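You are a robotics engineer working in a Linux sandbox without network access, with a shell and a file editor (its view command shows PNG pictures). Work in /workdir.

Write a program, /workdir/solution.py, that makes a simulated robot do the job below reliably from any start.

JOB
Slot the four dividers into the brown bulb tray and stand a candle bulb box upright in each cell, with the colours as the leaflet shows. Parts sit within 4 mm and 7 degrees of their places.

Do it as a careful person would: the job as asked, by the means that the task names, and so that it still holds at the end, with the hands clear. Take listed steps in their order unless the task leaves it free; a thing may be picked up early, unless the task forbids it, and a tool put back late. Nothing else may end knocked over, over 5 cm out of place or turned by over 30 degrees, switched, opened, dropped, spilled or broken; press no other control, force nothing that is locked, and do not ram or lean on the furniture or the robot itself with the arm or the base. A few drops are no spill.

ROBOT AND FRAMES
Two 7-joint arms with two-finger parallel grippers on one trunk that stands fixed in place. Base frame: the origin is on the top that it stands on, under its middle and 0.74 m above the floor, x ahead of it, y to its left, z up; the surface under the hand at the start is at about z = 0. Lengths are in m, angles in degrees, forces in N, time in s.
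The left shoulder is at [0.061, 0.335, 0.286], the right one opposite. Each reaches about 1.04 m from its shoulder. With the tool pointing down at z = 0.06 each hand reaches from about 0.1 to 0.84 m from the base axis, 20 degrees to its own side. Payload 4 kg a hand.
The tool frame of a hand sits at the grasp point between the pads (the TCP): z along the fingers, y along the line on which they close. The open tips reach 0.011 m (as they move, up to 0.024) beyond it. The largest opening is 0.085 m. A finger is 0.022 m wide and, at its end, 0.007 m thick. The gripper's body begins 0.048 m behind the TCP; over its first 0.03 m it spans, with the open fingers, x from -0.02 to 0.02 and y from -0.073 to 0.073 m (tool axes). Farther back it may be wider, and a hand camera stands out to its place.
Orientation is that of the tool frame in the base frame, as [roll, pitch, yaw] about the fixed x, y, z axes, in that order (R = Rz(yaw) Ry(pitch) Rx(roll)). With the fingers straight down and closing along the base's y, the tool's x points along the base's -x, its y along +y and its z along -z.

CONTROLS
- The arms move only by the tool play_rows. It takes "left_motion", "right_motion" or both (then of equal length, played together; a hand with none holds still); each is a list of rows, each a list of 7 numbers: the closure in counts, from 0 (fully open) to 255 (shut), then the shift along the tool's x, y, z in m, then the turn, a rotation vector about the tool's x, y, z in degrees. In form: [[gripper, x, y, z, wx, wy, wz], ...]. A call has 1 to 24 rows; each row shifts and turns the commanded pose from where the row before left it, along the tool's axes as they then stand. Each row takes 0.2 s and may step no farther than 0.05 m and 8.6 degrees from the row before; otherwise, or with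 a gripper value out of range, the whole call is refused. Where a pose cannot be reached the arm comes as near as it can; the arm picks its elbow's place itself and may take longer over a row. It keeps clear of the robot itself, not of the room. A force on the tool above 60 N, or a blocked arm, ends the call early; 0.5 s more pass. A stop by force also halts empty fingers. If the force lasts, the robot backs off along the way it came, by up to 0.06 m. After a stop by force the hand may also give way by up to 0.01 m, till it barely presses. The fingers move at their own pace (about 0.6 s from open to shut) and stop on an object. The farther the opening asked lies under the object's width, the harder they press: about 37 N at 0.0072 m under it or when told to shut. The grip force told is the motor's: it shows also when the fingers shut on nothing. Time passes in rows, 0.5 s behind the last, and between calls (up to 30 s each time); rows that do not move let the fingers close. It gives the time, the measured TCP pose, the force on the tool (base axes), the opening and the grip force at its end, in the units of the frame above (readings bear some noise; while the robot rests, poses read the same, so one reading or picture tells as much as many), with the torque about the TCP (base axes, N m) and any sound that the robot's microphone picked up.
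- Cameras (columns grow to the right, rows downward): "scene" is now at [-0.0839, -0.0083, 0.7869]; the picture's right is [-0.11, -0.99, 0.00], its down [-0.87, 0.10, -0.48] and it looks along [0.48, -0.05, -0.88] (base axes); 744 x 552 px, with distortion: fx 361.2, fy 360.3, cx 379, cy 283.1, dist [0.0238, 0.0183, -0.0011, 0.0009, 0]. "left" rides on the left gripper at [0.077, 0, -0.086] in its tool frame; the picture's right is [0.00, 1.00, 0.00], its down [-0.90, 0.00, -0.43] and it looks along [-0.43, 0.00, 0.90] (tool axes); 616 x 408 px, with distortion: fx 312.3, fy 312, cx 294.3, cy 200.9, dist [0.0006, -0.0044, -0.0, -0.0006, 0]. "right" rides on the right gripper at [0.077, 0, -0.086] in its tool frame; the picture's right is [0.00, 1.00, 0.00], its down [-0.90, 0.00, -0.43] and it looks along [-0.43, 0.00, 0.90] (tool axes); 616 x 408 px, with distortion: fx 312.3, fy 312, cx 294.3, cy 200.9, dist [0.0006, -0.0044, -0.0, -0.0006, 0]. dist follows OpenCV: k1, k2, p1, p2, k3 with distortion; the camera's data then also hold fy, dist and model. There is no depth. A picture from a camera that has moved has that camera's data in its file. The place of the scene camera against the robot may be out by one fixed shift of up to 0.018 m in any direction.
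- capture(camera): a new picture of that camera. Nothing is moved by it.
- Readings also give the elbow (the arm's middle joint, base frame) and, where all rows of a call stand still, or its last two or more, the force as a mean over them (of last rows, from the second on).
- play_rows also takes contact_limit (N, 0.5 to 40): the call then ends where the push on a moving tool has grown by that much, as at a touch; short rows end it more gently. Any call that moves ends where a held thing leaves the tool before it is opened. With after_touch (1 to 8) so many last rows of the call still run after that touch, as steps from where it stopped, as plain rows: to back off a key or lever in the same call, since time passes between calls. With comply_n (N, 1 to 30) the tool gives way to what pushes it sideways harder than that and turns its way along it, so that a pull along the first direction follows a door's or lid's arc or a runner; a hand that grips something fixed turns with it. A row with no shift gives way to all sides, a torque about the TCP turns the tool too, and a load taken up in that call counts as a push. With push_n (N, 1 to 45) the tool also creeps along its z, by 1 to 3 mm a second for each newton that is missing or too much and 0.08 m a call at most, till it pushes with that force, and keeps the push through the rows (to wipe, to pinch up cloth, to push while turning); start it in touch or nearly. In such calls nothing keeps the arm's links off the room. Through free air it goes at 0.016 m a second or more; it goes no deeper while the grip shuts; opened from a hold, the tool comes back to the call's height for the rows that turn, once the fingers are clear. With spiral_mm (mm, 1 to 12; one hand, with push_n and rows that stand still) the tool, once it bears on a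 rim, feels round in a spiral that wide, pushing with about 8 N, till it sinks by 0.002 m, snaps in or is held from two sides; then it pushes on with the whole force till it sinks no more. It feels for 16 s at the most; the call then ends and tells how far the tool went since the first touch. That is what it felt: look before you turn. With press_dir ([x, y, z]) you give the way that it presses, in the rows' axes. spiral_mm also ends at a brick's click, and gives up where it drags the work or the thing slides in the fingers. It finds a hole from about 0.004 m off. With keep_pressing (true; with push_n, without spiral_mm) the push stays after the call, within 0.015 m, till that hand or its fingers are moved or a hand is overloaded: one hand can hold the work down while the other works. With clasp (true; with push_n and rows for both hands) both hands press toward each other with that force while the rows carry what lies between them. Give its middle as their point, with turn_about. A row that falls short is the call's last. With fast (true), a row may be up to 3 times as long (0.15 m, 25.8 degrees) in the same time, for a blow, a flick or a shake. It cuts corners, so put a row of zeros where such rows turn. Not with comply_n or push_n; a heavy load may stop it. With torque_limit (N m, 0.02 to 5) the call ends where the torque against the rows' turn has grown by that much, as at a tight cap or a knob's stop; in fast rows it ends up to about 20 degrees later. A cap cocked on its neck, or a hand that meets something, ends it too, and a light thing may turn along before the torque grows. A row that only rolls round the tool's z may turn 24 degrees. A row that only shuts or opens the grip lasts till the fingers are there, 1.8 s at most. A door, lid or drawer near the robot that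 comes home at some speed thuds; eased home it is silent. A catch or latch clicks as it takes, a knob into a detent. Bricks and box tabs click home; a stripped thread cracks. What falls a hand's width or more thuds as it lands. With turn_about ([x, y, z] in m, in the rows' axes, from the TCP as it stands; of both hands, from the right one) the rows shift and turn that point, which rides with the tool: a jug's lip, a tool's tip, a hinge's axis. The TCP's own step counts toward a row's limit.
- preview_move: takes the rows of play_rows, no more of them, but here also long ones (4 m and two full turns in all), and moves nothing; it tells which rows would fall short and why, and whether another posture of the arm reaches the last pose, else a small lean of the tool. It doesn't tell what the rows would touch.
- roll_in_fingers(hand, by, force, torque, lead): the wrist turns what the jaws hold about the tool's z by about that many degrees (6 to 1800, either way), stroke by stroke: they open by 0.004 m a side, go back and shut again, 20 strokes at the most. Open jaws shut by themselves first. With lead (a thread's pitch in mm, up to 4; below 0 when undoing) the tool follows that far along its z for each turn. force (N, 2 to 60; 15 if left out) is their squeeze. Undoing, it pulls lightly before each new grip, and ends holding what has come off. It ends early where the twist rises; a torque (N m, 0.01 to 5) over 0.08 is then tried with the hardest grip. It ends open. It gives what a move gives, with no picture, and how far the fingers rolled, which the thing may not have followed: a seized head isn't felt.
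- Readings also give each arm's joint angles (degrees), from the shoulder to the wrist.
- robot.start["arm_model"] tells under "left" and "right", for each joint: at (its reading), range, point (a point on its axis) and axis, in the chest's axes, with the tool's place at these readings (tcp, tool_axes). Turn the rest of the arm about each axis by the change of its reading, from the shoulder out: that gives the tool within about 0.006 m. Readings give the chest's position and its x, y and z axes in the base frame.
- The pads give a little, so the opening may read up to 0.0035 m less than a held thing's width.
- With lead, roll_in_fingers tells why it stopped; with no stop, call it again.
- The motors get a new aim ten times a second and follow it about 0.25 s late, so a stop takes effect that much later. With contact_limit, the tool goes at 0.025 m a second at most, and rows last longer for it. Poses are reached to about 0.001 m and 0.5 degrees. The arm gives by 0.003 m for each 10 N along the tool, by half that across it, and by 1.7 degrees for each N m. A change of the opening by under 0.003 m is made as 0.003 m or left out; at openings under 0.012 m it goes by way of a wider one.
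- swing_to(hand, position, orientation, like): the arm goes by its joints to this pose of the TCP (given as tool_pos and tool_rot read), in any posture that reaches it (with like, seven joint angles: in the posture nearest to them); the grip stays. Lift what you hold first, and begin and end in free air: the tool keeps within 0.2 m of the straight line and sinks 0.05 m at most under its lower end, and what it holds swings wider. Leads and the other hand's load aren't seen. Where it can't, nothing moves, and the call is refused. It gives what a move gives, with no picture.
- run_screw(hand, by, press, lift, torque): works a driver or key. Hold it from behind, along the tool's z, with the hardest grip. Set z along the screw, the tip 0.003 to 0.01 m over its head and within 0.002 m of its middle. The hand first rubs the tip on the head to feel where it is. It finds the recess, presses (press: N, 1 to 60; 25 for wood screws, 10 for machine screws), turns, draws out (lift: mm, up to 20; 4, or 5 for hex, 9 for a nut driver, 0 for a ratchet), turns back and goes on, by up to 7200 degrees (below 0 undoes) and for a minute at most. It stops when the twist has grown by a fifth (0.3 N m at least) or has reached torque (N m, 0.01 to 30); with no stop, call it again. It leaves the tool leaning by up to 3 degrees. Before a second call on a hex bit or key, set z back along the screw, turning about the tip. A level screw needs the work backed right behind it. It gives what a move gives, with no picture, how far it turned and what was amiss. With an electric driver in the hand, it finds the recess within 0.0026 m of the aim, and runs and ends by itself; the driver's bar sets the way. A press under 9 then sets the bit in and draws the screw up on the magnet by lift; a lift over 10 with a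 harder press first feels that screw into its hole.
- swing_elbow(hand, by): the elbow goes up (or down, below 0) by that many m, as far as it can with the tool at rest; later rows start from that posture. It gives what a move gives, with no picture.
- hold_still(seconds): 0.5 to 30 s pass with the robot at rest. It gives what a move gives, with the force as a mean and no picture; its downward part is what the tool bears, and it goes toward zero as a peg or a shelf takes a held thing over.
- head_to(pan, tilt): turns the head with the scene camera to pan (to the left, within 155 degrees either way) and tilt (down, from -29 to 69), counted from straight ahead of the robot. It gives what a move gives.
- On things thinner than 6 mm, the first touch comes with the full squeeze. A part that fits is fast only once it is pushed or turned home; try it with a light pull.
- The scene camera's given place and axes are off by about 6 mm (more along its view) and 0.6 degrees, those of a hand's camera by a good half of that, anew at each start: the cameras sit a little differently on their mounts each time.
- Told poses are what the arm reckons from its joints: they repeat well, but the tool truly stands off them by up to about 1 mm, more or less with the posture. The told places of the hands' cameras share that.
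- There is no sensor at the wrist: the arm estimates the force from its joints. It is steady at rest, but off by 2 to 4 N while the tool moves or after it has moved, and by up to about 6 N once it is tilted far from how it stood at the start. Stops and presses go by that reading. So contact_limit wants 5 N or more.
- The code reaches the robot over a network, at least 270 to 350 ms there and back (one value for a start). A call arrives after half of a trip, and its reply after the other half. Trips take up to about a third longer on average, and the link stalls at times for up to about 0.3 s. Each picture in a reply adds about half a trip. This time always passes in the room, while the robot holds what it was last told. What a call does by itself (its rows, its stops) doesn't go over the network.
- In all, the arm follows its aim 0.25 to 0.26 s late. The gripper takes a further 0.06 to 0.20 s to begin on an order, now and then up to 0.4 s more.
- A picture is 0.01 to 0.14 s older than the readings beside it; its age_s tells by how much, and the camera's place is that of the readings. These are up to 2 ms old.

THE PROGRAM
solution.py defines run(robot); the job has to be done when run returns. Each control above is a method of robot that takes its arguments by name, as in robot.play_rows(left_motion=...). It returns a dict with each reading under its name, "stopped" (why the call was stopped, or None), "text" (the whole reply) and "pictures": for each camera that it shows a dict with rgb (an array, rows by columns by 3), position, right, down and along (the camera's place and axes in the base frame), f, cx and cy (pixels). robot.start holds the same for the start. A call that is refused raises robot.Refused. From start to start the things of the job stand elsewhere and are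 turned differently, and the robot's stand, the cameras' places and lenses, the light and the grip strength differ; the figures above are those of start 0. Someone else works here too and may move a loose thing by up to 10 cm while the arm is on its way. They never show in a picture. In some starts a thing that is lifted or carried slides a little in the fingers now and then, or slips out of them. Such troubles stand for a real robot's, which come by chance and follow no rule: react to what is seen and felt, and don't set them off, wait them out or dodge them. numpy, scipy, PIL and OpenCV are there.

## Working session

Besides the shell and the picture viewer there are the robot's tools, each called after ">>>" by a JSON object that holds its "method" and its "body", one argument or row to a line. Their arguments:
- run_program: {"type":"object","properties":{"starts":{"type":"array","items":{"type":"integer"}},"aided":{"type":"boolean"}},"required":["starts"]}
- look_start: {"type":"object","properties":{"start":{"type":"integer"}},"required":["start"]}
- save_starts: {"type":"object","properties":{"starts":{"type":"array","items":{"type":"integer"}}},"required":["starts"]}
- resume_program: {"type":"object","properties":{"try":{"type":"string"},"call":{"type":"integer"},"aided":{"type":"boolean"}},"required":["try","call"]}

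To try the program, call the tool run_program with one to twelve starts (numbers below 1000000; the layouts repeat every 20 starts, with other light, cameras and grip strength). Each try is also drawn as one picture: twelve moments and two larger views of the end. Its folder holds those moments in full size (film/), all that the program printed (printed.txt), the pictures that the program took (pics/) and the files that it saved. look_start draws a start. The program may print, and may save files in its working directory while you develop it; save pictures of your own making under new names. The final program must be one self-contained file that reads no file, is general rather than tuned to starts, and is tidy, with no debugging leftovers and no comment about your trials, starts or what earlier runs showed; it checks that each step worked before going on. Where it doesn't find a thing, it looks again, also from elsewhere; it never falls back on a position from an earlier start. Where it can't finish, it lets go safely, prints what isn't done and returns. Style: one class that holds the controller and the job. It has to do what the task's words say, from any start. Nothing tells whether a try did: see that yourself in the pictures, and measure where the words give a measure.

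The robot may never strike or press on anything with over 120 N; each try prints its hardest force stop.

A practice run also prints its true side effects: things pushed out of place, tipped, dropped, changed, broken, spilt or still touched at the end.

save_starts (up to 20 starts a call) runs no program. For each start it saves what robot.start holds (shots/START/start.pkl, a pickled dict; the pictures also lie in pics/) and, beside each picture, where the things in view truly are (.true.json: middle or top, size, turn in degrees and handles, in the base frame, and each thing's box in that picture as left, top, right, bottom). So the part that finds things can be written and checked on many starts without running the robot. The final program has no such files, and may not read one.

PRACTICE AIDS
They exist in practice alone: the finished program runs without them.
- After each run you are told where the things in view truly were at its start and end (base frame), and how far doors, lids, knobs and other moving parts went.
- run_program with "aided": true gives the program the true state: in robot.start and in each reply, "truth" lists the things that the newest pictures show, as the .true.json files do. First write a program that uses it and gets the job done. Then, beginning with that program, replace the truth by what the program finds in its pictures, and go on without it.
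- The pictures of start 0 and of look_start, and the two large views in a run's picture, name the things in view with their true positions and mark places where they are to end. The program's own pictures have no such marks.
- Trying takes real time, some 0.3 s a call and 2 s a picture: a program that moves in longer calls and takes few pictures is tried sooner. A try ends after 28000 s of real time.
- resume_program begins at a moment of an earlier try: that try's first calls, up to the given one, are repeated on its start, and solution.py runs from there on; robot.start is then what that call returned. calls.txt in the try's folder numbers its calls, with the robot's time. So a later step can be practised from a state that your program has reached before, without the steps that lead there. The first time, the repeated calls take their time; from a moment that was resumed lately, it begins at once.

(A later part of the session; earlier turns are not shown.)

```bash
cd /workdir; mkdir -p dev v; cat > dev/summ.py <<'E'
import json, pickle, numpy as np
for i in range(20):
    s=pickle.load(open(f'shots/{i}/start.pkl','rb'))
    T={}
    print('==',i,'L',s['left_tool_pos'],s['left_tool_rot'],'R',s['right_tool_pos'],s['right_tool_rot'],'head',s['head pan, tilt'],'chest',s['chest position'], 'cam', s['pictures']['scene']['position'], s['pictures']['scene']['f'],s['pictures']['left']['f'],s['pictures']['left']['rgb'].shape)
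    for c in ['scene','left','right']:
        try:
            for t in json.load(open(f'shots/{i}/pics/000_{c}.true.json'))['things']:
                T[(t['name'],tuple(t['centre']))]=t
        except Exception as e: print(e)
    for k,t in T.items():
        print('   ',t['name'][:14].ljust(14),t['centre'],t['size'],t['yaw'],t['tilt'],t['foot_top_z'])
E
python3 dev/summ.py
```

```text
== 0 L [0.3591, 0.1124, 0.3579] [-180.0, 0.0, 180.0] R [0.4641, -0.2837, 0.3061] [180.0, 0.0, 179.9] head [-6.3, 61.4] chest [-0.0001, 0.0, 0.2858] cam [-0.0839 -0.0083  0.7869] 361.2 312.3 (408, 616, 3)
    long divider   [0.363, 0.2, 0.039] [0.191, 0.003, 0.058] -110.0 0 [0.01, 0.068]
    short divider  [0.251, 0.241, 0.039] [0.082, 0.003, 0.058] -110.0 0 [0.01, 0.068]
    short divider  [0.288, 0.227, 0.039] [0.082, 0.003, 0.058] -110.0 0 [0.01, 0.068]
    short divider  [0.326, 0.214, 0.039] [0.082, 0.003, 0.058] -110.0 0 [0.01, 0.068]
    green candle b [0.438, -0.342, 0.05] [0.038, 0.038, 0.1] 166.0 0 [0.0, 0.1]
    blue candle bu [0.267, -0.37, 0.05] [0.038, 0.038, 0.1] 9.0 0 [0.0, 0.1]
    blue candle bu [0.351, -0.308, 0.05] [0.038, 0.038, 0.1] 167.0 0 [0.0, 0.1]
    orange candle  [0.173, -0.401, 0.05] [0.038, 0.038, 0.1] -64.0 0 [0.0, 0.1]
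    orange candle  [0.389, -0.446, 0.05] [0.038, 0.038, 0.1] 60.0 0 [0.0, 0.1]
    blue candle bu [0.382, -0.208, 0.05] [0.038, 0.038, 0.1] 157.0 0 [0.0, 0.1]
    blue candle bu [0.268, -0.248, 0.05] [0.038, 0.038, 0.1] 179.0 0 [0.0, 0.1]
    green candle b [0.192, -0.044, 0.05] [0.038, 0.038, 0.1] 156.0 0 [0.0, 0.1]
    bulb tray leaf [0.552, 0.051, 0.133] [0.42, 0.193, 0.265] -91.0 0 [0.0, 0.265]
    brown bulb tra [0.34, -0.005, 0.04] [0.179, 0.092, 0.062] -90.0 0 [0.009, 0.071]
    divider rack   [0.307, 0.221, 0.013] [0.1, 0.16, 0.026] -110.0 0 [0.0, 0.026]
== 1 L [0.4239, 0.1794, 0.3278] [179.9, 0.0, -179.9] R [0.4337, -0.1522, 0.3314] [-180.0, 0.0, 180.0] head [0.5, 64.6] chest [0.0001, 0.0001, 0.2859] cam [-8.850e-02  7.000e-04  7.827e-01] 280.4 312.3 (408, 616, 3)
    long divider   [0.411, 0.227, 0.039] [0.191, 0.003, 0.058] -100.0 0 [0.01, 0.068]
    short divider  [0.293, 0.249, 0.039] [0.082, 0.003, 0.058] -100.0 0 [0.01, 0.068]
    short divider  [0.333, 0.242, 0.039] [0.082, 0.003, 0.058] -100.0 0 [0.01, 0.068]
    short divider  [0.372, 0.235, 0.039] [0.082, 0.003, 0.058] -100.0 0 [0.01, 0.068]
    green candle b [0.205, -0.125, 0.05] [0.038, 0.038, 0.1] -84.0 0 [0.0, 0.1]
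    blue candle bu [0.397, 0.057, 0.05] [0.038, 0.038, 0.1] 75.0 0 [0.0, 0.1]
    blue candle bu [0.229, -0.331, 0.05] [0.038, 0.038, 0.1] -25.0 0 [0.0, 0.1]
    orange candle  [0.138, -0.268, 0.05] [0.038, 0.038, 0.1] 45.0 0 [0.0, 0.1]
    orange candle  [0.042, -0.092, 0.05] [0.038, 0.038, 0.1] -54.0 0 [0.0, 0.1]
    blue candle bu [0.371, -0.121, 0.05] [0.038, 0.038, 0.1] -103.0 0 [0.0, 0.1]
    blue candle bu [0.519, -0.24, 0.05] [0.038, 0.038, 0.1] -177.0 0 [0.0, 0.1]
    green candle b [0.34, -0.267, 0.05] [0.038, 0.038, 0.1] -6.0 0 [0.0, 0.1]
    bulb tray leaf [0.559, 0.054, 0.133] [0.42, 0.193, 0.265] -92.0 0 [0.0, 0.265]
    divider rack   [0.352, 0.238, 0.013] [0.1, 0.16, 0.026] -100.0 0 [0.0, 0.026]
    brown bulb tra [0.29, 0.045, 0.04] [0.179, 0.092, 0.062] -90.0 0 [0.009, 0.071]
== 2 L [0.4594, 0.0251, 0.3707] [180.0, 0.0, 180.0] R [0.4844, -0.4032, 0.3299] [-180.0, 0.1, -180.0] head [-25.1, 51.8] chest [0.0001, 0.0, 0.286] cam [-0.0785 -0.0382  0.8007] 286.8 312.3 (408, 616, 3)
    long divider   [0.313, 0.149, 0.039] [0.191, 0.003, 0.058] -75.0 0 [0.01, 0.068]
    short divider  [0.197, 0.118, 0.039] [0.082, 0.003, 0.058] -75.0 0 [0.01, 0.068]
    short divider  [0.236, 0.128, 0.039] [0.082, 0.003, 0.058] -75.0 0 [0.01, 0.068]
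    short divider  [0.274, 0.138, 0.039] [0.082, 0.003, 0.058] -75.0 0 [0.01, 0.068]
    green candle b [0.315, -0.373, 0.05] [0.038, 0.038, 0.1] -21.0 0 [0.0, 0.1]
    blue candle bu [0.086, -0.216, 0.05] [0.038, 0.038, 0.1] -22.0 0 [0.0, 0.1]
    blue candle bu [0.277, -0.273, 0.05] [0.038, 0.038, 0.1] 77.0 0 [0.0, 0.1]
    orange candle  [0.503, -0.342, 0.05] [0.038, 0.038, 0.1] 168.0 0 [0.0, 0.1]
    orange candle  [0.142, -0.41, 0.05] [0.038, 0.038, 0.1] -165.0 0 [0.0, 0.1]
    blue candle bu [0.343, -0.307, 0.05] [0.038, 0.038, 0.1] 167.0 0 [0.0, 0.1]
    blue candle bu [0.441, -0.55, 0.05] [0.038, 0.038, 0.1] -14.0 0 [0.0, 0.1]
    green candle b [0.154, -0.161, 0.05] [0.038, 0.038, 0.1] -109.0 0 [0.0, 0.1]
    bulb tray leaf [0.511, -0.028, 0.133] [0.42, 0.193, 0.265] -95.0 0 [0.0, 0.265]
    brown bulb tra [0.29, -0.105, 0.04] [0.179, 0.092, 0.062] -90.0 0 [0.009, 0.071]
    divider rack   [0.255, 0.133, 0.013] [0.1, 0.16, 0.026] -75.0 0 [0.0, 0.026]
== 3 L [0.4545, -0.0731, 0.3712] [-179.8, 0.0, 179.9] R [0.332, -0.4988, 0.2628] [-180.0, 0.0, 179.9] head [-16.4, 58.3] chest [0.0, -0.0001, 0.2857] cam [-0.0822 -0.0228  0.7911] 323.8 312.3 (408, 616, 3)
    long divider   [0.353, 0.133, 0.039] [0.191, 0.003, 0.058] -74.0 0 [0.01, 0.068]
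    short divider  [0.238, 0.101, 0.039] [0.082, 0.003, 0.058] -74.0 0 [0.01, 0.068]
    short divider  [0.276, 0.112, 0.039] [0.082, 0.003, 0.058] -74.0 0 [0.01, 0.068]
    short divider  [0.315, 0.122, 0.039] [0.082, 0.003, 0.058] -74.0 0 [0.01, 0.068]
    green candle b [0.262, -0.434, 0.05] [0.038, 0.038, 0.1] -112.0 0 [0.0, 0.1]
    blue candle bu [0.498, -0.466, 0.05] [0.038, 0.038, 0.1] -145.0 0 [0.0, 0.1]
    blue candle bu [0.244, -0.506, 0.05] [0.038, 0.038, 0.1] -96.0 0 [0.0, 0.1]
    orange candle  [0.38, -0.439, 0.05] [0.038, 0.038, 0.1] -129.0 0 [0.0, 0.1]
    orange candle  [0.372, -0.352, 0.05] [0.038, 0.038, 0.1] -54.0 0 [0.0, 0.1]
    blue candle bu [0.39, -0.569, 0.05] [0.038, 0.038, 0.1] 0.0 0 [0.0, 0.1]
    blue candle bu [0.229, -0.236, 0.05] [0.038, 0.038, 0.1] 105.0 0 [0.0, 0.1]
    green candle b [0.448, -0.381, 0.05] [0.038, 0.038, 0.1] 176.0 0 [0.0, 0.1]
    bulb tray leaf [0.579, -0.038, 0.133] [0.42, 0.193, 0.265] -91.0 0 [0.0, 0.265]
    brown bulb tra [0.34, -0.105, 0.04] [0.179, 0.092, 0.062] -90.0 0 [0.009, 0.071]
    divider rack   [0.295, 0.117, 0.013] [0.1, 0.16, 0.026] -74.0 0 [0.0, 0.026]
== 4 L [0.4073, 0.2135, 0.3056] [180.0, 0.0, -180.0] R [0.3579, -0.1175, 0.3615] [180.0, 0.0, 179.8] head [-15.3, 62.4] chest [0.0001, -0.0, 0.2858] cam [-0.0878 -0.0197  0.7854] 295.6 312.3 (408, 616, 3)
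    long divider   [0.283, 0.263, 0.039] [0.191, 0.003, 0.058] -87.0 0 [0.01, 0.068]
    short divider  [0.163, 0.256, 0.039] [0.082, 0.003, 0.058] -87.0 0 [0.01, 0.068]
    short divider  [0.203, 0.259, 0.039] [0.082, 0.003, 0.058] -87.0 0 [0.01, 0.068]
    short divider  [0.243, 0.261, 0.039] [0.082, 0.003, 0.058] -87.0 0 [0.01, 0.068]
    blue candle bu [0.304, -0.226, 0.05] [0.038, 0.038, 0.1] -99.0 0 [0.0, 0.1]
    blue candle bu [0.233, -0.032, 0.05] [0.038, 0.038, 0.1] -33.0 0 [0.0, 0.1]
    orange candle  [0.22, -0.174, 0.05] [0.038, 0.038, 0.1] 173.0 0 [0.0, 0.1]
    orange candle  [0.508, -0.235, 0.05] [0.038, 0.038, 0.1] -34.0 0 [0.0, 0.1]
    blue candle bu [0.375, -0.286, 0.05] [0.038, 0.038, 0.1] 132.0 0 [0.0, 0.1]
    blue candle bu [0.398, -0.367, 0.05] [0.038, 0.038, 0.1] -144.0 0 [0.0, 0.1]
    green candle b [0.442, -0.056, 0.05] [0.038, 0.038, 0.1] -84.0 0 [0.0, 0.1]
    bulb tray leaf [0.601, 0.029, 0.133] [0.42, 0.193, 0.265] -87.0 0 [0.0, 0.265]
    divider rack   [0.223, 0.26, 0.013] [0.1, 0.16, 0.026] -87.0 0 [0.0, 0.026]
    brown bulb tra [0.34, -0.005, 0.04] [0.179, 0.092, 0.062] -90.0 0 [0.009, 0.071]
    grip shell     [0.465, 0.474, 0.009] [0.116, 0.034, 0.018] 0.0 0 [0.0, 0.018]
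    black thumb nu [0.357, 0.481, 0.008] [0.026, 0.026, 0.015] -90.0 0 [0.0, 0.015]
== 5 L [0.4276, 0.1691, 0.3088] [180.0, 0.0, 179.9] R [0.4753, -0.2636, 0.3361] [180.0, 0.1, 179.9] head [-14.4, 55.6] chest [0.0001, 0.0002, 0.2858] cam [-0.0776 -0.021   0.795 ] 337.5 312.3 (408, 616, 3)
    long divider   [0.278, 0.146, 0.039] [0.191, 0.003, 0.058] -72.0 0 [0.01, 0.068]
    short divider  [0.164, 0.109, 0.039] [0.082, 0.003, 0.058] -72.0 0 [0.01, 0.068]
    short divider  [0.202, 0.122, 0.039] [0.082, 0.003, 0.058] -72.0 0 [0.01, 0.068]
    short divider  [0.24, 0.134, 0.039] [0.082, 0.003, 0.058] -72.0 0 [0.01, 0.068]
    green candle b [0.146, -0.116, 0.05] [0.038, 0.038, 0.1] -93.0 0 [0.0, 0.1]
    blue candle bu [0.289, -0.299, 0.05] [0.038, 0.038, 0.1] 113.0 0 [0.0, 0.1]
    blue candle bu [0.189, -0.19, 0.05] [0.038, 0.038, 0.1] 36.0 0 [0.0, 0.1]
    orange candle  [0.232, -0.037, 0.05] [0.038, 0.038, 0.1] 5.0 0 [0.0, 0.1]
    orange candle  [0.44, -0.417, 0.05] [0.038, 0.038, 0.1] 24.0 0 [0.0, 0.1]
    blue candle bu [0.426, -0.207, 0.05] [0.038, 0.038, 0.1] -66.0 0 [0.0, 0.1]
    blue candle bu [0.291, -0.213, 0.05] [0.038, 0.038, 0.1] -54.0 0 [0.0, 0.1]
    bulb tray leaf [0.608, -0.092, 0.133] [0.42, 0.193, 0.265] -87.0 0 [0.0, 0.265]
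    divider rack   [0.221, 0.128, 0.013] [0.1, 0.16, 0.026] -72.0 0 [0.0, 0.026]
    brown bulb tra [0.34, -0.055, 0.04] [0.179, 0.092, 0.062] -90.0 0 [0.009, 0.071]
    grip shell     [0.465, 0.424, 0.009] [0.116, 0.034, 0.018] 0.0 0 [0.0, 0.018]
    black thumb nu [0.357, 0.431, 0.008] [0.026, 0.026, 0.015] -90.0 0 [0.0, 0.015]
== 6 L [0.4448, 0.117, 0.3086] [180.0, 0.0, -180.0] R [0.4432, -0.3144, 0.302] [179.9, 0.0, 180.0] head [-14.8, 64.6] chest [-0.0001, 0.0001, 0.2857] cam [-0.091  -0.0183  0.7827] 382.5 312.3 (408, 616, 3)
    long divider   [0.362, 0.216, 0.039] [0.191, 0.003, 0.058] -58.0 0 [0.01, 0.068]
    short divider  [0.26, 0.153, 0.039] [0.082, 0.003, 0.058] -58.0 0 [0.01, 0.068]
    short divider  [0.294, 0.174, 0.039] [0.082, 0.003, 0.058] -58.0 0 [0.01, 0.068]
    short divider  [0.328, 0.195, 0.039] [0.082, 0.003, 0.058] -58.0 0 [0.01, 0.068]
    green candle b [0.307, -0.329, 0.05] [0.038, 0.038, 0.1] 2.0 0 [0.0, 0.1]
    blue candle bu [0.503, -0.266, 0.05] [0.038, 0.038, 0.1] 35.0 0 [0.0, 0.1]
    blue candle bu [0.183, -0.39, 0.05] [0.038, 0.038, 0.1] 4.0 0 [0.0, 0.1]
    orange candle  [0.388, -0.202, 0.05] [0.038, 0.038, 0.1] -10.0 0 [0.0, 0.1]
    orange candle  [0.294, -0.498, 0.05] [0.038, 0.038, 0.1] -59.0 0 [0.0, 0.1]
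    blue candle bu [0.511, -0.344, 0.05] [0.038, 0.038, 0.1] 58.0 0 [0.0, 0.1]
    blue candle bu [0.185, -0.115, 0.05] [0.038, 0.038, 0.1] -66.0 0 [0.0, 0.1]
    green candle b [0.187, 0.013, 0.05] [0.038, 0.038, 0.1] 173.0 0 [0.0, 0.1]
    bulb tray leaf [0.608, -0.011, 0.133] [0.42, 0.193, 0.265] -91.0 0 [0.0, 0.265]
    divider rack   [0.311, 0.185, 0.013] [0.1, 0.16, 0.026] -58.0 0 [0.0, 0.026]
    brown bulb tra [0.34, -0.055, 0.04] [0.179, 0.092, 0.062] -90.0 0 [0.009, 0.071]
    grip shell     [0.465, 0.424, 0.009] [0.116, 0.034, 0.018] 0.0 0 [0.0, 0.018]
== 7 L [0.4276, 0.1708, 0.3587] [179.9, -0.2, 180.0] R [0.4809, -0.2537, 0.2945] [179.9, 0.1, -180.0] head [-24.4, 68.8] chest [0.0001, -0.0, 0.2856] cam [-0.1012 -0.0267  0.7777] 291.3 312.3 (408, 616, 3)
    long divider   [0.381, 0.182, 0.039] [0.191, 0.003, 0.058] -68.0 0 [0.01, 0.068]
    short divider  [0.27, 0.136, 0.039] [0.082, 0.003, 0.058] -68.0 0 [0.01, 0.068]
    short divider  [0.307, 0.151, 0.039] [0.082, 0.003, 0.058] -68.0 0 [0.01, 0.068]
    short divider  [0.344, 0.166, 0.039] [0.082, 0.003, 0.058] -68.0 0 [0.01, 0.068]
    green candle b [0.42, -0.291, 0.05] [0.038, 0.038, 0.1] 36.0 0 [0.0, 0.1]
    blue candle bu [0.25, -0.274, 0.05] [0.038, 0.038, 0.1] -15.0 0 [0.0, 0.1]
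    blue candle bu [0.172, -0.078, 0.05] [0.038, 0.038, 0.1] 85.0 0 [0.0, 0.1]
    orange candle  [0.458, -0.053, 0.05] [0.038, 0.038, 0.1] 111.0 0 [0.0, 0.1]
    orange candle  [0.412, -0.401, 0.05] [0.038, 0.038, 0.1] -167.0 0 [0.0, 0.1]
    blue candle bu [0.341, -0.32, 0.05] [0.038, 0.038, 0.1] -55.0 0 [0.0, 0.1]
    blue candle bu [0.391, -0.52, 0.05] [0.038, 0.038, 0.1] 6.0 0 [0.0, 0.1]
    bulb tray leaf [0.608, -0.07, 0.133] [0.42, 0.193, 0.265] -88.0 0 [0.0, 0.265]
    brown bulb tra [0.34, -0.105, 0.04] [0.179, 0.092, 0.062] -90.0 0 [0.009, 0.071]
    divider rack   [0.325, 0.159, 0.013] [0.1, 0.16, 0.026] -68.0 0 [0.0, 0.026]
    grip shell     [0.465, 0.374, 0.009] [0.116, 0.034, 0.018] 0.0 0 [0.0, 0.018]
    black thumb nu [0.357, 0.381, 0.008] [0.026, 0.026, 0.015] -90.0 0 [0.0, 0.015]
== 8 L [0.4119, 0.6294, 0.3345] [179.9, 0.0, -180.0] R [0.372, 0.0547, 0.2413] [-180.0, 0.0, 180.0] head [-2.7, 58.2] chest [-0.0001, 0.0, 0.2859] cam [-0.0789 -0.0039  0.7912] 287.9 312.3 (408, 616, 3)
    long divider   [0.335, 0.364, 0.039] [0.191, 0.003, 0.058] -102.0 0 [0.01, 0.068]
    short divider  [0.218, 0.389, 0.039] [0.082, 0.003, 0.058] -102.0 0 [0.01, 0.068]
    short divider  [0.257, 0.381, 0.039] [0.082, 0.003, 0.058] -102.0 0 [0.01, 0.068]
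    short divider  [0.296, 0.373, 0.039] [0.082, 0.003, 0.058] -102.0 0 [0.01, 0.068]
    green candle b [0.111, -0.18, 0.05] [0.038, 0.038, 0.1] -17.0 0 [0.0, 0.1]
    blue candle bu [0.335, -0.07, 0.05] [0.038, 0.038, 0.1] -124.0 0 [0.0, 0.1]
    blue candle bu [0.196, 0.214, 0.05] [0.038, 0.038, 0.1] -75.0 0 [0.0, 0.1]
    orange candle  [0.471, -0.109, 0.05] [0.038, 0.038, 0.1] -114.0 0 [0.0, 0.1]
    orange candle  [0.184, -0.324, 0.05] [0.038, 0.038, 0.1] -157.0 0 [0.0, 0.1]
    blue candle bu [0.07, -0.07, 0.05] [0.038, 0.038, 0.1] 85.0 0 [0.0, 0.1]
    blue candle bu [0.462, 0.043, 0.05] [0.038, 0.038, 0.1] 134.0 0 [0.0, 0.1]
    green candle b [0.203, -0.125, 0.05] [0.038, 0.038, 0.1] 56.0 0 [0.0, 0.1]
    brown bulb tra [0.34, 0.095, 0.04] [0.179, 0.092, 0.062] -90.0 0 [0.009, 0.071]
    bulb tray leaf [0.611, 0.09, 0.133] [0.42, 0.193, 0.265] -90.0 0 [0.0, 0.265]
    side plate     [0.447, 0.691, 0.014] [0.12, 0.072, 0.003] -90.0 0 [0.012, 0.015]
    black thumb nu [0.357, 0.648, 0.008] [0.026, 0.026, 0.015] -90.0 0 [0.0, 0.015]
== 9 L [0.3663, 0.0854, 0.3703] [180.0, 0.0, 180.0] R [0.3644, -0.2813, 0.369] [180.0, -0.1, 179.9] head [-8.1, 68.1] chest [-0.0, -0.0, 0.2858] cam [-0.095  -0.0092  0.7785] 377.5 312.3 (408, 616, 3)
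    long divider   [0.263, 0.192, 0.039] [0.191, 0.003, 0.058] -68.0 0 [0.01, 0.068]
    short divider  [0.152, 0.147, 0.039] [0.082, 0.003, 0.058] -68.0 0 [0.01, 0.068]
    short divider  [0.189, 0.162, 0.039] [0.082, 0.003, 0.058] -68.0 0 [0.01, 0.068]
    short divider  [0.226, 0.177, 0.039] [0.082, 0.003, 0.058] -68.0 0 [0.01, 0.068]
    green candle b [0.164, -0.247, 0.05] [0.038, 0.038, 0.1] -35.0 0 [0.0, 0.1]
    blue candle bu [-0.07, -0.163, 0.05] [0.038, 0.038, 0.1] 37.0 0 [0.0, 0.1]
    blue candle bu [0.24, -0.434, 0.05] [0.038, 0.038, 0.1] 87.0 0 [0.0, 0.1]
    orange candle  [0.372, -0.468, 0.05] [0.038, 0.038, 0.1] 137.0 0 [0.0, 0.1]
    orange candle  [0.301, -0.271, 0.05] [0.038, 0.038, 0.1] -169.0 0 [0.0, 0.1]
    blue candle bu [0.353, -0.194, 0.05] [0.038, 0.038, 0.1] -65.0 0 [0.0, 0.1]
    blue candle bu [0.317, -0.356, 0.05] [0.038, 0.038, 0.1] -115.0 0 [0.0, 0.1]
    green candle b [0.082, -0.076, 0.05] [0.038, 0.038, 0.1] -156.0 0 [0.0, 0.1]
    bulb tray leaf [0.514, -0.055, 0.133] [0.42, 0.193, 0.265] -90.0 0 [0.0, 0.265]
    brown bulb tra [0.24, -0.055, 0.04] [0.179, 0.092, 0.062] -90.0 0 [0.009, 0.071]
    divider rack   [0.208, 0.169, 0.013] [0.1, 0.16, 0.026] -68.0 0 [0.0, 0.026]
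== 10 L [0.4496, 0.4369, 0.3701] [180.0, 0.0, 180.0] R [0.4557, -0.0589, 0.3668] [180.0, 0.1, -180.0] head [7.3, 68.7] chest [-0.0001, 0.0, 0.2857] cam [-0.0959  0.0082  0.7778] 317.2 312.3 (408, 616, 3)
    long divider   [0.318, 0.326, 0.039] [0.191, 0.003, 0.058] -108.0 0 [0.01, 0.068]
    short divider  [0.204, 0.363, 0.039] [0.082, 0.003, 0.058] -108.0 0 [0.01, 0.068]
    short divider  [0.242, 0.351, 0.039] [0.082, 0.003, 0.058] -108.0 0 [0.01, 0.068]
    short divider  [0.28, 0.339, 0.039] [0.082, 0.003, 0.058] -108.0 0 [0.01, 0.068]
    green candle b [0.389, -0.259, 0.05] [0.038, 0.038, 0.1] -29.0 0 [0.0, 0.1]
    blue candle bu [0.085, -0.079, 0.05] [0.038, 0.038, 0.1] 89.0 0 [0.0, 0.1]
    blue candle bu [0.122, 0.02, 0.05] [0.038, 0.038, 0.1] 14.0 0 [0.0, 0.1]
    orange candle  [0.401, -0.109, 0.05] [0.038, 0.038, 0.1] -140.0 0 [0.0, 0.1]
    orange candle  [0.241, -0.256, 0.05] [0.038, 0.038, 0.1] -3.0 0 [0.0, 0.1]
    blue candle bu [0.455, -0.255, 0.05] [0.038, 0.038, 0.1] 102.0 0 [0.0, 0.1]
    blue candle bu [0.319, -0.189, 0.05] [0.038, 0.038, 0.1] 67.0 0 [0.0, 0.1]
    green candle b [0.218, -0.001, 0.05] [0.038, 0.038, 0.1] -94.0 0 [0.0, 0.1]
    bulb tray leaf [0.561, 0.155, 0.133] [0.42, 0.193, 0.265] -91.0 0 [0.0, 0.265]
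    grip shell     [0.465, 0.574, 0.009] [0.116, 0.034, 0.018] 0.0 0 [0.0, 0.018]
    brown bulb tra [0.34, 0.095, 0.04] [0.179, 0.092, 0.062] -90.0 0 [0.009, 0.071]
    black thumb nu [0.357, 0.581, 0.008] [0.026, 0.026, 0.015] -90.0 0 [0.0, 0.015]
== 11 L [0.3583, 0.1145, 0.3566] [179.9, 0.1, 180.0] R [0.471, -0.2711, 0.353] [180.0, 0.0, -179.9] head [-12.2, 54.8] chest [0.0001, -0.0, 0.2859] cam [-0.0759 -0.0181  0.7962] 364.8 312.3 (408, 616, 3)
    long divider   [0.341, 0.297, 0.039] [0.191, 0.003, 0.058] -74.0 0 [0.01, 0.068]
    short divider  [0.226, 0.263, 0.039] [0.082, 0.003, 0.058] -74.0 0 [0.01, 0.068]
    short divider  [0.264, 0.274, 0.039] [0.082, 0.003, 0.058] -74.0 0 [0.01, 0.068]
    short divider  [0.303, 0.286, 0.039] [0.082, 0.003, 0.058] -74.0 0 [0.01, 0.068]
    green candle b [0.41, -0.188, 0.05] [0.038, 0.038, 0.1] -84.0 0 [0.0, 0.1]
    blue candle bu [0.486, -0.283, 0.05] [0.038, 0.038, 0.1] -172.0 0 [0.0, 0.1]
    blue candle bu [0.309, -0.293, 0.05] [0.038, 0.038, 0.1] 178.0 0 [0.0, 0.1]
    orange candle  [0.102, -0.249, 0.05] [0.038, 0.038, 0.1] 16.0 0 [0.0, 0.1]
    orange candle  [0.178, 0.052, 0.05] [0.038, 0.038, 0.1] 133.0 0 [0.0, 0.1]
    blue candle bu [0.304, -0.38, 0.05] [0.038, 0.038, 0.1] 26.0 0 [0.0, 0.1]
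    blue candle bu [0.184, -0.073, 0.05] [0.038, 0.038, 0.1] -6.0 0 [0.0, 0.1]
    green candle b [0.246, -0.483, 0.05] [0.038, 0.038, 0.1] 7.0 0 [0.0, 0.1]
    brown bulb tra [0.34, -0.005, 0.04] [0.179, 0.092, 0.062] -90.0 0 [0.009, 0.071]
    bulb tray leaf [0.566, -0.02, 0.133] [0.42, 0.193, 0.265] -85.0 0 [0.0, 0.265]
    divider rack   [0.283, 0.28, 0.013] [0.1, 0.16, 0.026] -74.0 0 [0.0, 0.026]
== 12 L [0.5444, 0.3192, 0.2711] [-180.0, 0.0, 180.0] R [0.4375, -0.142, 0.2729] [180.0, 0.0, -180.0] head [-13.5, 68.8] chest [0.0, -0.0, 0.2858] cam [-0.0972 -0.0151  0.7777] 337.6 312.3 (408, 616, 3)
    long divider   [0.288, 0.235, 0.039] [0.191, 0.003, 0.058] -127.0 0 [0.01, 0.068]
    short divider  [0.191, 0.307, 0.039] [0.082, 0.003, 0.058] -127.0 0 [0.01, 0.068]
    short divider  [0.223, 0.283, 0.039] [0.082, 0.003, 0.058] -127.0 0 [0.01, 0.068]
    short divider  [0.255, 0.259, 0.039] [0.082, 0.003, 0.058] -127.0 0 [0.01, 0.068]
    green candle b [-0.03, -0.27, 0.05] [0.038, 0.038, 0.1] -173.0 0 [0.0, 0.1]
    blue candle bu [0.236, -0.221, 0.05] [0.038, 0.038, 0.1] 10.0 0 [0.0, 0.1]
    blue candle bu [0.252, -0.14, 0.05] [0.038, 0.038, 0.1] -144.0 0 [0.0, 0.1]
    orange candle  [0.359, -0.07, 0.05] [0.038, 0.038, 0.1] -160.0 0 [0.0, 0.1]
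    orange candle  [0.154, -0.222, 0.05] [0.038, 0.038, 0.1] 115.0 0 [0.0, 0.1]
    blue candle bu [0.354, -0.23, 0.05] [0.038, 0.038, 0.1] 38.0 0 [0.0, 0.1]
    blue candle bu [0.179, -0.128, 0.05] [0.038, 0.038, 0.1] 27.0 0 [0.0, 0.1]
    green candle b [0.224, -0.348, 0.05] [0.038, 0.038, 0.1] -61.0 0 [0.0, 0.1]
    bulb tray leaf [0.511, 0.082, 0.133] [0.42, 0.193, 0.265] -92.0 0 [0.0, 0.265]
    brown bulb tra [0.24, 0.045, 0.04] [0.179, 0.092, 0.062] -90.0 0 [0.009, 0.071]
    grip shell     [0.365, 0.524, 0.009] [0.116, 0.034, 0.018] 0.0 0 [0.0, 0.018]
    divider rack   [0.239, 0.271, 0.013] [0.1, 0.16, 0.026] -127.0 0 [0.0, 0.026]
== 13 L [0.5434, -0.0142, 0.3083] [180.0, 0.0, -180.0] R [0.454, -0.6004, 0.2622] [-179.9, 0.0, 180.0] head [-20.1, 61.4] chest [-0.0001, 0.0001, 0.2857] cam [-0.0882 -0.0263  0.7868] 359.3 312.3 (408, 616, 3)
    long divider   [0.286, 0.082, 0.039] [0.191, 0.003, 0.058] -81.0 0 [0.01, 0.068]
    short divider  [0.168, 0.063, 0.039] [0.082, 0.003, 0.058] -81.0 0 [0.01, 0.068]
    short divider  [0.208, 0.069, 0.039] [0.082, 0.003, 0.058] -81.0 0 [0.01, 0.068]
    short divider  [0.247, 0.076, 0.039] [0.082, 0.003, 0.058] -81.0 0 [0.01, 0.068]
    green candle b [0.266, -0.591, 0.05] [0.038, 0.038, 0.1] 61.0 0 [0.0, 0.1]
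    blue candle bu [0.316, -0.399, 0.05] [0.038, 0.038, 0.1] -175.0 0 [0.0, 0.1]
    orange candle  [0.165, -0.39, 0.05] [0.038, 0.038, 0.1] -81.0 0 [0.0, 0.1]
    orange candle  [0.327, -0.51, 0.05] [0.038, 0.038, 0.1] -114.0 0 [0.0, 0.1]
    blue candle bu [0.427, -0.392, 0.05] [0.038, 0.038, 0.1] 45.0 0 [0.0, 0.1]
    blue candle bu [0.166, -0.3, 0.05] [0.038, 0.038, 0.1] -70.0 0 [0.0, 0.1]
    green candle b [0.235, -0.211, 0.05] [0.038, 0.038, 0.1] -106.0 0 [0.0, 0.1]
    bulb tray leaf [0.602, -0.21, 0.133] [0.42, 0.193, 0.265] -91.0 0 [0.0, 0.265]
    brown bulb tra [0.34, -0.205, 0.04] [0.179, 0.092, 0.062] -90.0 0 [0.009, 0.071]
    grip shell     [0.465, 0.274, 0.009] [0.116, 0.034, 0.018] 0.0 0 [0.0, 0.018]
    divider rack   [0.227, 0.072, 0.013] [0.1, 0.16, 0.026] -81.0 0 [0.0, 0.026]
== 14 L [0.531, 0.3877, 0.2928] [-180.0, 0.0, -180.0] R [0.4498, -0.0941, 0.3172] [180.0, 0.0, -180.0] head [-5.8, 59.9] chest [0.0001, -0.0, 0.2859] cam [-0.0817 -0.008   0.7889] 322.7 312.3 (408, 616, 3)
    long divider   [0.3, 0.242, 0.039] [0.191, 0.003, 0.058] -82.0 0 [0.01, 0.068]
    short divider  [0.181, 0.226, 0.039] [0.082, 0.003, 0.058] -82.0 0 [0.01, 0.068]
    short divider  [0.221, 0.231, 0.039] [0.082, 0.003, 0.058] -82.0 0 [0.01, 0.068]
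    short divider  [0.261, 0.237, 0.039] [0.082, 0.003, 0.058] -82.0 0 [0.01, 0.068]
    green candle b [0.267, -0.281, 0.05] [0.038, 0.038, 0.1] 156.0 0 [0.0, 0.1]
    blue candle bu [0.428, -0.205, 0.05] [0.038, 0.038, 0.1] -110.0 0 [0.0, 0.1]
    blue candle bu [0.17, 0.095, 0.05] [0.038, 0.038, 0.1] -30.0 0 [0.0, 0.1]
    orange candle  [0.164, -0.115, 0.05] [0.038, 0.038, 0.1] 156.0 0 [0.0, 0.1]
    orange candle  [0.205, -0.39, 0.05] [0.038, 0.038, 0.1] 124.0 0 [0.0, 0.1]
    blue candle bu [0.213, -0.193, 0.05] [0.038, 0.038, 0.1] 10.0 0 [0.0, 0.1]
    blue candle bu [0.591, -0.319, 0.05] [0.038, 0.038, 0.1] -1.0 0 [0.0, 0.1]
    green candle b [0.462, -0.072, 0.05] [0.038, 0.038, 0.1] 172.0 0 [0.0, 0.1]
    bulb tray leaf [0.622, -0.016, 0.133] [0.42, 0.193, 0.265] -91.0 0 [0.0, 0.265]
    grip shell     [0.465, 0.474, 0.009] [0.116, 0.034, 0.018] 0.0 0 [0.0, 0.018]
    brown bulb tra [0.34, -0.005, 0.04] [0.179, 0.092, 0.062] -90.0 0 [0.009, 0.071]
    black thumb nu [0.357, 0.481, 0.008] [0.026, 0.026, 0.015] -90.0 0 [0.0, 0.015]
== 15 L [0.4485, 0.103, 0.2758] [-180.0, 0.0, -180.0] R [0.4619, -0.2863, 0.292] [180.0, 0.0, 180.0] head [-18.8, 50.6] chest [-0.0001, -0.0, 0.2858] cam [-0.0732 -0.0295  0.8027] 295.6 312.3 (408, 616, 3)
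    long divider   [0.494, 0.216, 0.039] [0.191, 0.003, 0.058] -79.0 0 [0.01, 0.068]
    short divider  [0.377, 0.192, 0.039] [0.082, 0.003, 0.058] -79.0 0 [0.01, 0.068]
    short divider  [0.416, 0.2, 0.039] [0.082, 0.003, 0.058] -79.0 0 [0.01, 0.068]
    short divider  [0.455, 0.208, 0.039] [0.082, 0.003, 0.058] -79.0 0 [0.01, 0.068]
    green candle b [0.304, -0.236, 0.05] [0.038, 0.038, 0.1] 137.0 0 [0.0, 0.1]
    blue candle bu [0.326, -0.485, 0.05] [0.038, 0.038, 0.1] -46.0 0 [0.0, 0.1]
    blue candle bu [0.361, -0.306, 0.05] [0.038, 0.038, 0.1] -140.0 0 [0.0, 0.1]
    orange candle  [0.221, 0.008, 0.05] [0.038, 0.038, 0.1] 35.0 0 [0.0, 0.1]
    orange candle  [0.151, -0.257, 0.05] [0.038, 0.038, 0.1] 119.0 0 [0.0, 0.1]
    blue candle bu [0.412, -0.4, 0.05] [0.038, 0.038, 0.1] -105.0 0 [0.0, 0.1]
    blue candle bu [0.382, -0.235, 0.05] [0.038, 0.038, 0.1] -13.0 0 [0.0, 0.1]
    green candle b [0.194, -0.362, 0.05] [0.038, 0.038, 0.1] -27.0 0 [0.0, 0.1]
    divider rack   [0.435, 0.204, 0.013] [0.1, 0.16, 0.026] -79.0 0 [0.0, 0.026]
    bulb tray leaf [0.603, -0.118, 0.133] [0.42, 0.193, 0.265] -87.0 0 [0.0, 0.265]
    brown bulb tra [0.34, -0.055, 0.04] [0.179, 0.092, 0.062] -90.0 0 [0.009, 0.071]
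    grip shell     [0.465, 0.424, 0.009] [0.116, 0.034, 0.018] 0.0 0 [0.0, 0.018]
== 16 L [0.4786, 0.2578, 0.2899] [180.0, 0.0, 180.0] R [0.4326, -0.1552, 0.3413] [-180.0, 0.0, -180.0] head [-1.6, 68.8] chest [-0.0001, -0.0001, 0.2856] cam [-0.0955 -0.0017  0.7778] 295.3 312.3 (408, 616, 3)
    long divider   [0.349, 0.294, 0.039] [0.191, 0.003, 0.058] -62.0 0 [0.01, 0.068]
    short divider  [0.243, 0.237, 0.039] [0.082, 0.003, 0.058] -62.0 0 [0.01, 0.068]
    short divider  [0.278, 0.256, 0.039] [0.082, 0.003, 0.058] -62.0 0 [0.01, 0.068]
    short divider  [0.314, 0.275, 0.039] [0.082, 0.003, 0.058] -62.0 0 [0.01, 0.068]
    green candle b [0.337, -0.183, 0.05] [0.038, 0.038, 0.1] 93.0 0 [0.0, 0.1]
    blue candle bu [0.249, 0.143, 0.05] [0.038, 0.038, 0.1] -32.0 0 [0.0, 0.1]
    blue candle bu [0.207, 0.001, 0.05] [0.038, 0.038, 0.1] -118.0 0 [0.0, 0.1]
    orange candle  [0.353, -0.296, 0.05] [0.038, 0.038, 0.1] -11.0 0 [0.0, 0.1]
    orange candle  [0.461, -0.283, 0.05] [0.038, 0.038, 0.1] 105.0 0 [0.0, 0.1]
    blue candle bu [0.471, -0.411, 0.05] [0.038, 0.038, 0.1] -120.0 0 [0.0, 0.1]
    blue candle bu [0.242, -0.402, 0.05] [0.038, 0.038, 0.1] 7.0 0 [0.0, 0.1]
    green candle b [0.133, -0.227, 0.05] [0.038, 0.038, 0.1] -101.0 0 [0.0, 0.1]
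    bulb tray leaf [0.562, 0.01, 0.133] [0.42, 0.193, 0.265] -86.0 0 [0.0, 0.265]
    divider rack   [0.296, 0.266, 0.013] [0.1, 0.16, 0.026] -62.0 0 [0.0, 0.026]
    grip shell     [0.465, 0.474, 0.009] [0.116, 0.034, 0.018] 0.0 0 [0.0, 0.018]
    brown bulb tra [0.34, -0.005, 0.04] [0.179, 0.092, 0.062] -90.0 0 [0.009, 0.071]
== 17 L [0.5373, 0.0816, 0.2846] [-180.0, 0.0, -180.0] R [0.456, -0.2956, 0.2984] [-180.0, 0.1, 180.0] head [-18.4, 63.4] chest [0.0001, -0.0001, 0.2857] cam [-0.0903 -0.0232  0.7843] 355.5 312.3 (408, 616, 3)
    long divider   [0.42, 0.186, 0.039] [0.191, 0.003, 0.058] -76.0 0 [0.01, 0.068]
    short divider  [0.304, 0.157, 0.039] [0.082, 0.003, 0.058] -76.0 0 [0.01, 0.068]
    short divider  [0.343, 0.166, 0.039] [0.082, 0.003, 0.058] -76.0 0 [0.01, 0.068]
    short divider  [0.381, 0.176, 0.039] [0.082, 0.003, 0.058] -76.0 0 [0.01, 0.068]
    green candle b [0.376, -0.473, 0.05] [0.038, 0.038, 0.1] -136.0 0 [0.0, 0.1]
    blue candle bu [0.139, -0.391, 0.05] [0.038, 0.038, 0.1] 21.0 0 [0.0, 0.1]
    blue candle bu [0.269, -0.279, 0.05] [0.038, 0.038, 0.1] 99.0 0 [0.0, 0.1]
    orange candle  [0.367, -0.266, 0.05] [0.038, 0.038, 0.1] -17.0 0 [0.0, 0.1]
    orange candle  [0.128, -0.158, 0.05] [0.038, 0.038, 0.1] -166.0 0 [0.0, 0.1]
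    blue candle bu [0.591, -0.351, 0.05] [0.038, 0.038, 0.1] 19.0 0 [0.0, 0.1]
    blue candle bu [0.455, -0.074, 0.05] [0.038, 0.038, 0.1] -104.0 0 [0.0, 0.1]
    green candle b [0.421, -0.396, 0.05] [0.038, 0.038, 0.1] 178.0 0 [0.0, 0.1]
    bulb tray leaf [0.602, -0.087, 0.133] [0.42, 0.193, 0.265] -91.0 0 [0.0, 0.265]
    divider rack   [0.362, 0.171, 0.013] [0.1, 0.16, 0.026] -76.0 0 [0.0, 0.026]
    brown bulb tra [0.34, -0.105, 0.04] [0.179, 0.092, 0.062] -90.0 0 [0.009, 0.071]
    grip shell     [0.465, 0.374, 0.009] [0.116, 0.034, 0.018] 0.0 0 [0.0, 0.018]
== 18 L [0.404, 0.2201, 0.3606] [-180.0, 0.0, 180.0] R [0.4362, -0.1463, 0.3386] [179.9, 0.0, 179.9] head [-14.7, 63.5] chest [-0.0, 0.0001, 0.2857] cam [-0.0891 -0.0185  0.7841] 274.8 312.3 (408, 616, 3)
    long divider   [0.353, 0.243, 0.039] [0.191, 0.003, 0.058] -118.0 0 [0.01, 0.068]
    short divider  [0.247, 0.299, 0.039] [0.082, 0.003, 0.058] -118.0 0 [0.01, 0.068]
    short divider  [0.283, 0.28, 0.039] [0.082, 0.003, 0.058] -118.0 0 [0.01, 0.068]
    short divider  [0.318, 0.261, 0.039] [0.082, 0.003, 0.058] -118.0 0 [0.01, 0.068]
    green candle b [0.582, -0.18, 0.05] [0.038, 0.038, 0.1] 92.0 0 [0.0, 0.1]
    blue candle bu [0.174, -0.309, 0.05] [0.038, 0.038, 0.1] -68.0 0 [0.0, 0.1]
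    blue candle bu [0.396, -0.231, 0.05] [0.038, 0.038, 0.1] -92.0 0 [0.0, 0.1]
    orange candle  [0.397, -0.329, 0.05] [0.038, 0.038, 0.1] 11.0 0 [0.0, 0.1]
    orange candle  [0.175, -0.43, 0.05] [0.038, 0.038, 0.1] -3.0 0 [0.0, 0.1]
    blue candle bu [0.3, -0.161, 0.05] [0.038, 0.038, 0.1] 53.0 0 [0.0, 0.1]
    blue candle bu [0.181, -0.03, 0.05] [0.038, 0.038, 0.1] 165.0 0 [0.0, 0.1]
    green candle b [0.385, -0.456, 0.05] [0.038, 0.038, 0.1] 177.0 0 [0.0, 0.1]
    bulb tray leaf [0.556, 0.088, 0.133] [0.42, 0.193, 0.265] -94.0 0 [0.0, 0.265]
    brown bulb tra [0.34, -0.005, 0.04] [0.179, 0.092, 0.062] -90.0 0 [0.009, 0.071]
    divider rack   [0.3, 0.271, 0.013] [0.1, 0.16, 0.026] -118.0 0 [0.0, 0.026]
    grip shell     [0.465, 0.474, 0.009] [0.116, 0.034, 0.018] 0.0 0 [0.0, 0.018]
== 19 L [0.5044, 0.3791, 0.2753] [179.9, 0.0, -180.0] R [0.4563, -0.0587, 0.2687] [-180.0, 0.0, 179.9] head [-2.5, 62.6] chest [-0.0001, 0.0, 0.2857] cam [-0.0856 -0.0033  0.7852] 315.7 312.3 (408, 616, 3)
    long divider   [0.296, 0.215, 0.039] [0.191, 0.003, 0.058] -83.0 0 [0.01, 0.068]
    short divider  [0.177, 0.2, 0.039] [0.082, 0.003, 0.058] -83.0 0 [0.01, 0.068]
    short divider  [0.216, 0.205, 0.039] [0.082, 0.003, 0.058] -83.0 0 [0.01, 0.068]
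    short divider  [0.256, 0.21, 0.039] [0.082, 0.003, 0.058] -83.0 0 [0.01, 0.068]
    green candle b [0.555, -0.364, 0.05] [0.038, 0.038, 0.1] 93.0 0 [0.0, 0.1]
    blue candle bu [0.063, -0.184, 0.05] [0.038, 0.038, 0.1] 159.0 0 [0.0, 0.1]
    blue candle bu [0.231, 0.071, 0.05] [0.038, 0.038, 0.1] 32.0 0 [0.0, 0.1]
    orange candle  [0.369, -0.214, 0.05] [0.038, 0.038, 0.1] 176.0 0 [0.0, 0.1]
    orange candle  [0.479, -0.301, 0.05] [0.038, 0.038, 0.1] -141.0 0 [0.0, 0.1]
    blue candle bu [0.455, -0.081, 0.05] [0.038, 0.038, 0.1] 161.0 0 [0.0, 0.1]
    blue candle bu [0.217, -0.097, 0.05] [0.038, 0.038, 0.1] -73.0 0 [0.0, 0.1]
    green candle b [0.226, -0.214, 0.05] [0.038, 0.038, 0.1] 10.0 0 [0.0, 0.1]
    bulb tray leaf [0.607, 0.012, 0.133] [0.42, 0.193, 0.265] -90.0 0 [0.0, 0.265]
    brown bulb tra [0.34, -0.005, 0.04] [0.179, 0.092, 0.062] -90.0 0 [0.009, 0.071]
    grip shell     [0.465, 0.474, 0.009] [0.116, 0.034, 0.018] 0.0 0 [0.0, 0.018]
    black thumb nu [0.357, 0.481, 0.008] [0.026, 0.026, 0.015] -90.0 0 [0.0, 0.015]
```

```bash
cd /workdir; cat > dev/mont.py <<'E'
import cv2, numpy as np
for g in range(5):
    ims=[cv2.imread(f'shots/{i}/pics/000_scene.png') for i in range(4*g,4*g+4)]
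    ims=[cv2.resize(i,(744,552)) for i in ims]
    cv2.imwrite(f'v/m{g}.png',np.vstack([np.hstack(ims[:2]),np.hstack(ims[2:])]))
E
python3 dev/mont.py; python3 -c "
import pickle
for i in range(20):
    s=pickle.load(open(f'/workdir/shots/{i}/start.pkl','rb'));print(i,[(c,p['rgb'].shape,p['f'],p['cx'],p['cy'],list(p['dist']),p['model']) for c,p in s['pictures'].items() if c!='right'])"
```

```text
0 [('scene', (552, 744, 3), 361.2, 379.0, 283.1, [np.float64(0.0238), np.float64(0.0183), np.float64(-0.0011), np.float64(0.0009), np.float64(0.0)], 'radial'), ('left', (408, 616, 3), 312.3, 294.3, 200.9, [np.float64(0.0006), np.float64(-0.0044), np.float64(-0.0), np.float64(-0.0006), np.float64(0.0)], 'radial')]
1 [('scene', (552, 744, 3), 280.4, 379.0, 283.1, [np.float64(0.0238), np.float64(0.0183), np.float64(-0.0011), np.float64(0.0009), np.float64(0.0)], 'radial'), ('left', (408, 616, 3), 312.3, 294.3, 200.9, [np.float64(0.0006), np.float64(-0.0044), np.float64(-0.0), np.float64(-0.0006), np.float64(0.0)], 'radial')]
2 [('scene', (552, 744, 3), 286.8, 379.0, 283.1, [np.float64(0.0238), np.float64(0.0183), np.float64(-0.0011), np.float64(0.0009), np.float64(0.0)], 'radial'), ('left', (408, 616, 3), 312.3, 294.3, 200.9, [np.float64(0.0006), np.float64(-0.0044), np.float64(-0.0), np.float64(-0.0006), np.float64(0.0)], 'radial')]
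3 [('scene', (552, 744, 3), 323.8, 379.0, 283.1, [np.float64(0.0238), np.float64(0.0183), np.float64(-0.0011), np.float64(0.0009), np.float64(0.0)], 'radial'), ('left', (408, 616, 3), 312.3, 294.3, 200.9, [np.float64(0.0006), np.float64(-0.0044), np.float64(-0.0), np.float64(-0.0006), np.float64(0.0)], 'radial')]
4 [('scene', (552, 744, 3), 295.6, 379.0, 283.1, [np.float64(0.0238), np.float64(0.0183), np.float64(-0.0011), np.float64(0.0009), np.float64(0.0)], 'radial'), ('left', (408, 616, 3), 312.3, 294.3, 200.9, [np.float64(0.0006), np.float64(-0.0044), np.float64(-0.0), np.float64(-0.0006), np.float64(0.0)], 'radial')]
5 [('scene', (552, 744, 3), 337.5, 379.0, 283.1, [np.float64(0.0238), np.float64(0.0183), np.float64(-0.0011), np.float64(0.0009), np.float64(0.0)], 'radial'), ('left', (408, 616, 3), 312.3, 294.3, 200.9, [np.float64(0.0006), np.float64(-0.0044), np.float64(-0.0), np.float64(-0.0006), np.float64(0.0)], 'radial')]
6 [('scene', (552, 744, 3), 382.5, 379.0, 283.1, [np.float64(0.0238), np.float64(0.0183), np.float64(-0.0011), np.float64(0.0009), np.float64(0.0)], 'radial'), ('left', (408, 616, 3), 312.3, 294.3, 200.9, [np.float64(0.0006), np.float64(-0.0044), np.float64(-0.0), np.float64(-0.0006), np.float64(0.0)], 'radial')]
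7 [('scene', (552, 744, 3), 291.3, 379.0, 283.1, [np.float64(0.0238), np.float64(0.0183), np.float64(-0.0011), np.float64(0.0009), np.float64(0.0)], 'radial'), ('left', (408, 616, 3), 312.3, 294.3, 200.9, [np.float64(0.0006), np.float64(-0.0044), np.float64(-0.0), np.float64(-0.0006), np.float64(0.0)], 'radial')]
8 [('scene', (552, 744, 3), 287.9, 379.0, 283.1, [np.float64(0.0238), np.float64(0.0183), np.float64(-0.0011), np.float64(0.0009), np.float64(0.0)], 'radial'), ('left', (408, 616, 3), 312.3, 294.3, 200.9, [np.float64(0.0006), np.float64(-0.0044), np.float64(-0.0), np.float64(-0.0006), np.float64(0.0)], 'radial')]
9 [('scene', (552, 744, 3), 377.5, 379.0, 283.1, [np.float64(0.0238), np.float64(0.0183), np.float64(-0.0011), np.float64(0.0009), np.float64(0.0)], 'radial'), ('left', (408, 616, 3), 312.3, 294.3, 200.9, [np.float64(0.0006), np.float64(-0.0044), np.float64(-0.0), np.float64(-0.0006), np.float64(0.0)], 'radial')]
10 [('scene', (552, 744, 3), 317.2, 379.0, 283.1, [np.float64(0.0238), np.float64(0.0183), np.float64(-0.0011), np.float64(0.0009), np.float64(0.0)], 'radial'), ('left', (408, 616, 3), 312.3, 294.3, 200.9, [np.float64(0.0006), np.float64(-0.0044), np.float64(-0.0), np.float64(-0.0006), np.float64(0.0)], 'radial')]
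11 [('scene', (552, 744, 3), 364.8, 379.0, 283.1, [np.float64(0.0238), np.float64(0.0183), np.float64(-0.0011), np.float64(0.0009), np.float64(0.0)], 'radial'), ('left', (408, 616, 3), 312.3, 294.3, 200.9, [np.float64(0.0006), np.float64(-0.0044), np.float64(-0.0), np.float64(-0.0006), np.float64(0.0)], 'radial')]
12 [('scene', (552, 744, 3), 337.6, 379.0, 283.1, [np.float64(0.0238), np.float64(0.0183), np.float64(-0.0011), np.float64(0.0009), np.float64(0.0)], 'radial'), ('left', (408, 616, 3), 312.3, 294.3, 200.9, [np.float64(0.0006), np.float64(-0.0044), np.float64(-0.0), np.float64(-0.0006), np.float64(0.0)], 'radial')]
13 [('scene', (552, 744, 3), 359.3, 379.0, 283.1, [np.float64(0.0238), np.float64(0.0183), np.float64(-0.0011), np.float64(0.0009), np.float64(0.0)], 'radial'), ('left', (408, 616, 3), 312.3, 294.3, 200.9, [np.float64(0.0006), np.float64(-0.0044), np.float64(-0.0), np.float64(-0.0006), np.float64(0.0)], 'radial')]
14 [('scene', (552, 744, 3), 322.7, 379.0, 283.1, [np.float64(0.0238), np.float64(0.0183), np.float64(-0.0011), np.float64(0.0009), np.float64(0.0)], 'radial'), ('left', (408, 616, 3), 312.3, 294.3, 200.9, [np.float64(0.0006), np.float64(-0.0044), np.float64(-0.0), np.float64(-0.0006), np.float64(0.0)], 'radial')]
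15 [('scene', (552, 744, 3), 295.6, 379.0, 283.1, [np.float64(0.0238), np.float64(0.0183), np.float64(-0.0011), np.float64(0.0009), np.float64(0.0)], 'radial'), ('left', (408, 616, 3), 312.3, 294.3, 200.9, [np.float64(0.0006), np.float64(-0.0044), np.float64(-0.0), np.float64(-0.0006), np.float64(0.0)], 'radial')]
16 [('scene', (552, 744, 3), 295.3, 379.0, 283.1, [np.float64(0.0238), np.float64(0.0183), np.float64(-0.0011), np.float64(0.0009), np.float64(0.0)], 'radial'), ('left', (408, 616, 3), 312.3, 294.3, 200.9, [np.float64(0.0006), np.float64(-0.0044), np.float64(-0.0), np.float64(-0.0006), np.float64(0.0)], 'radial')]
17 [('scene', (552, 744, 3), 355.5, 379.0, 283.1, [np.float64(0.0238), np.float64(0.0183), np.float64(-0.0011), np.float64(0.0009), np.float64(0.0)], 'radial'), ('left', (408, 616, 3), 312.3, 294.3, 200.9, [np.float64(0.0006), np.float64(-0.0044), np.float64(-0.0), np.float64(-0.0006), np.float64(0.0)], 'radial')]
18 [('scene', (552, 744, 3), 274.8, 379.0, 283.1, [np.float64(0.0238), np.float64(0.0183), np.float64(-0.0011), np.float64(0.0009), np.float64(0.0)], 'radial'), ('left', (408, 616, 3), 312.3, 294.3, 200.9, [np.float64(0.0006), np.float64(-0.0044), np.float64(-0.0), np.float64(-0.0006), np.float64(0.0)], 'radial')]
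19 [('scene', (552, 744, 3), 315.7, 379.0, 283.1, [np.float64(0.0238), np.float64(0.0183), np.float64(-0.0011), np.float64(0.0009), np.float64(0.0)], 'radial'), ('left', (408, 616, 3), 312.3, 294.3, 200.9, [np.float64(0.0006), np.float64(-0.0044), np.float64(-0.0), np.float64(-0.0006), np.float64(0.0)], 'radial')]
```

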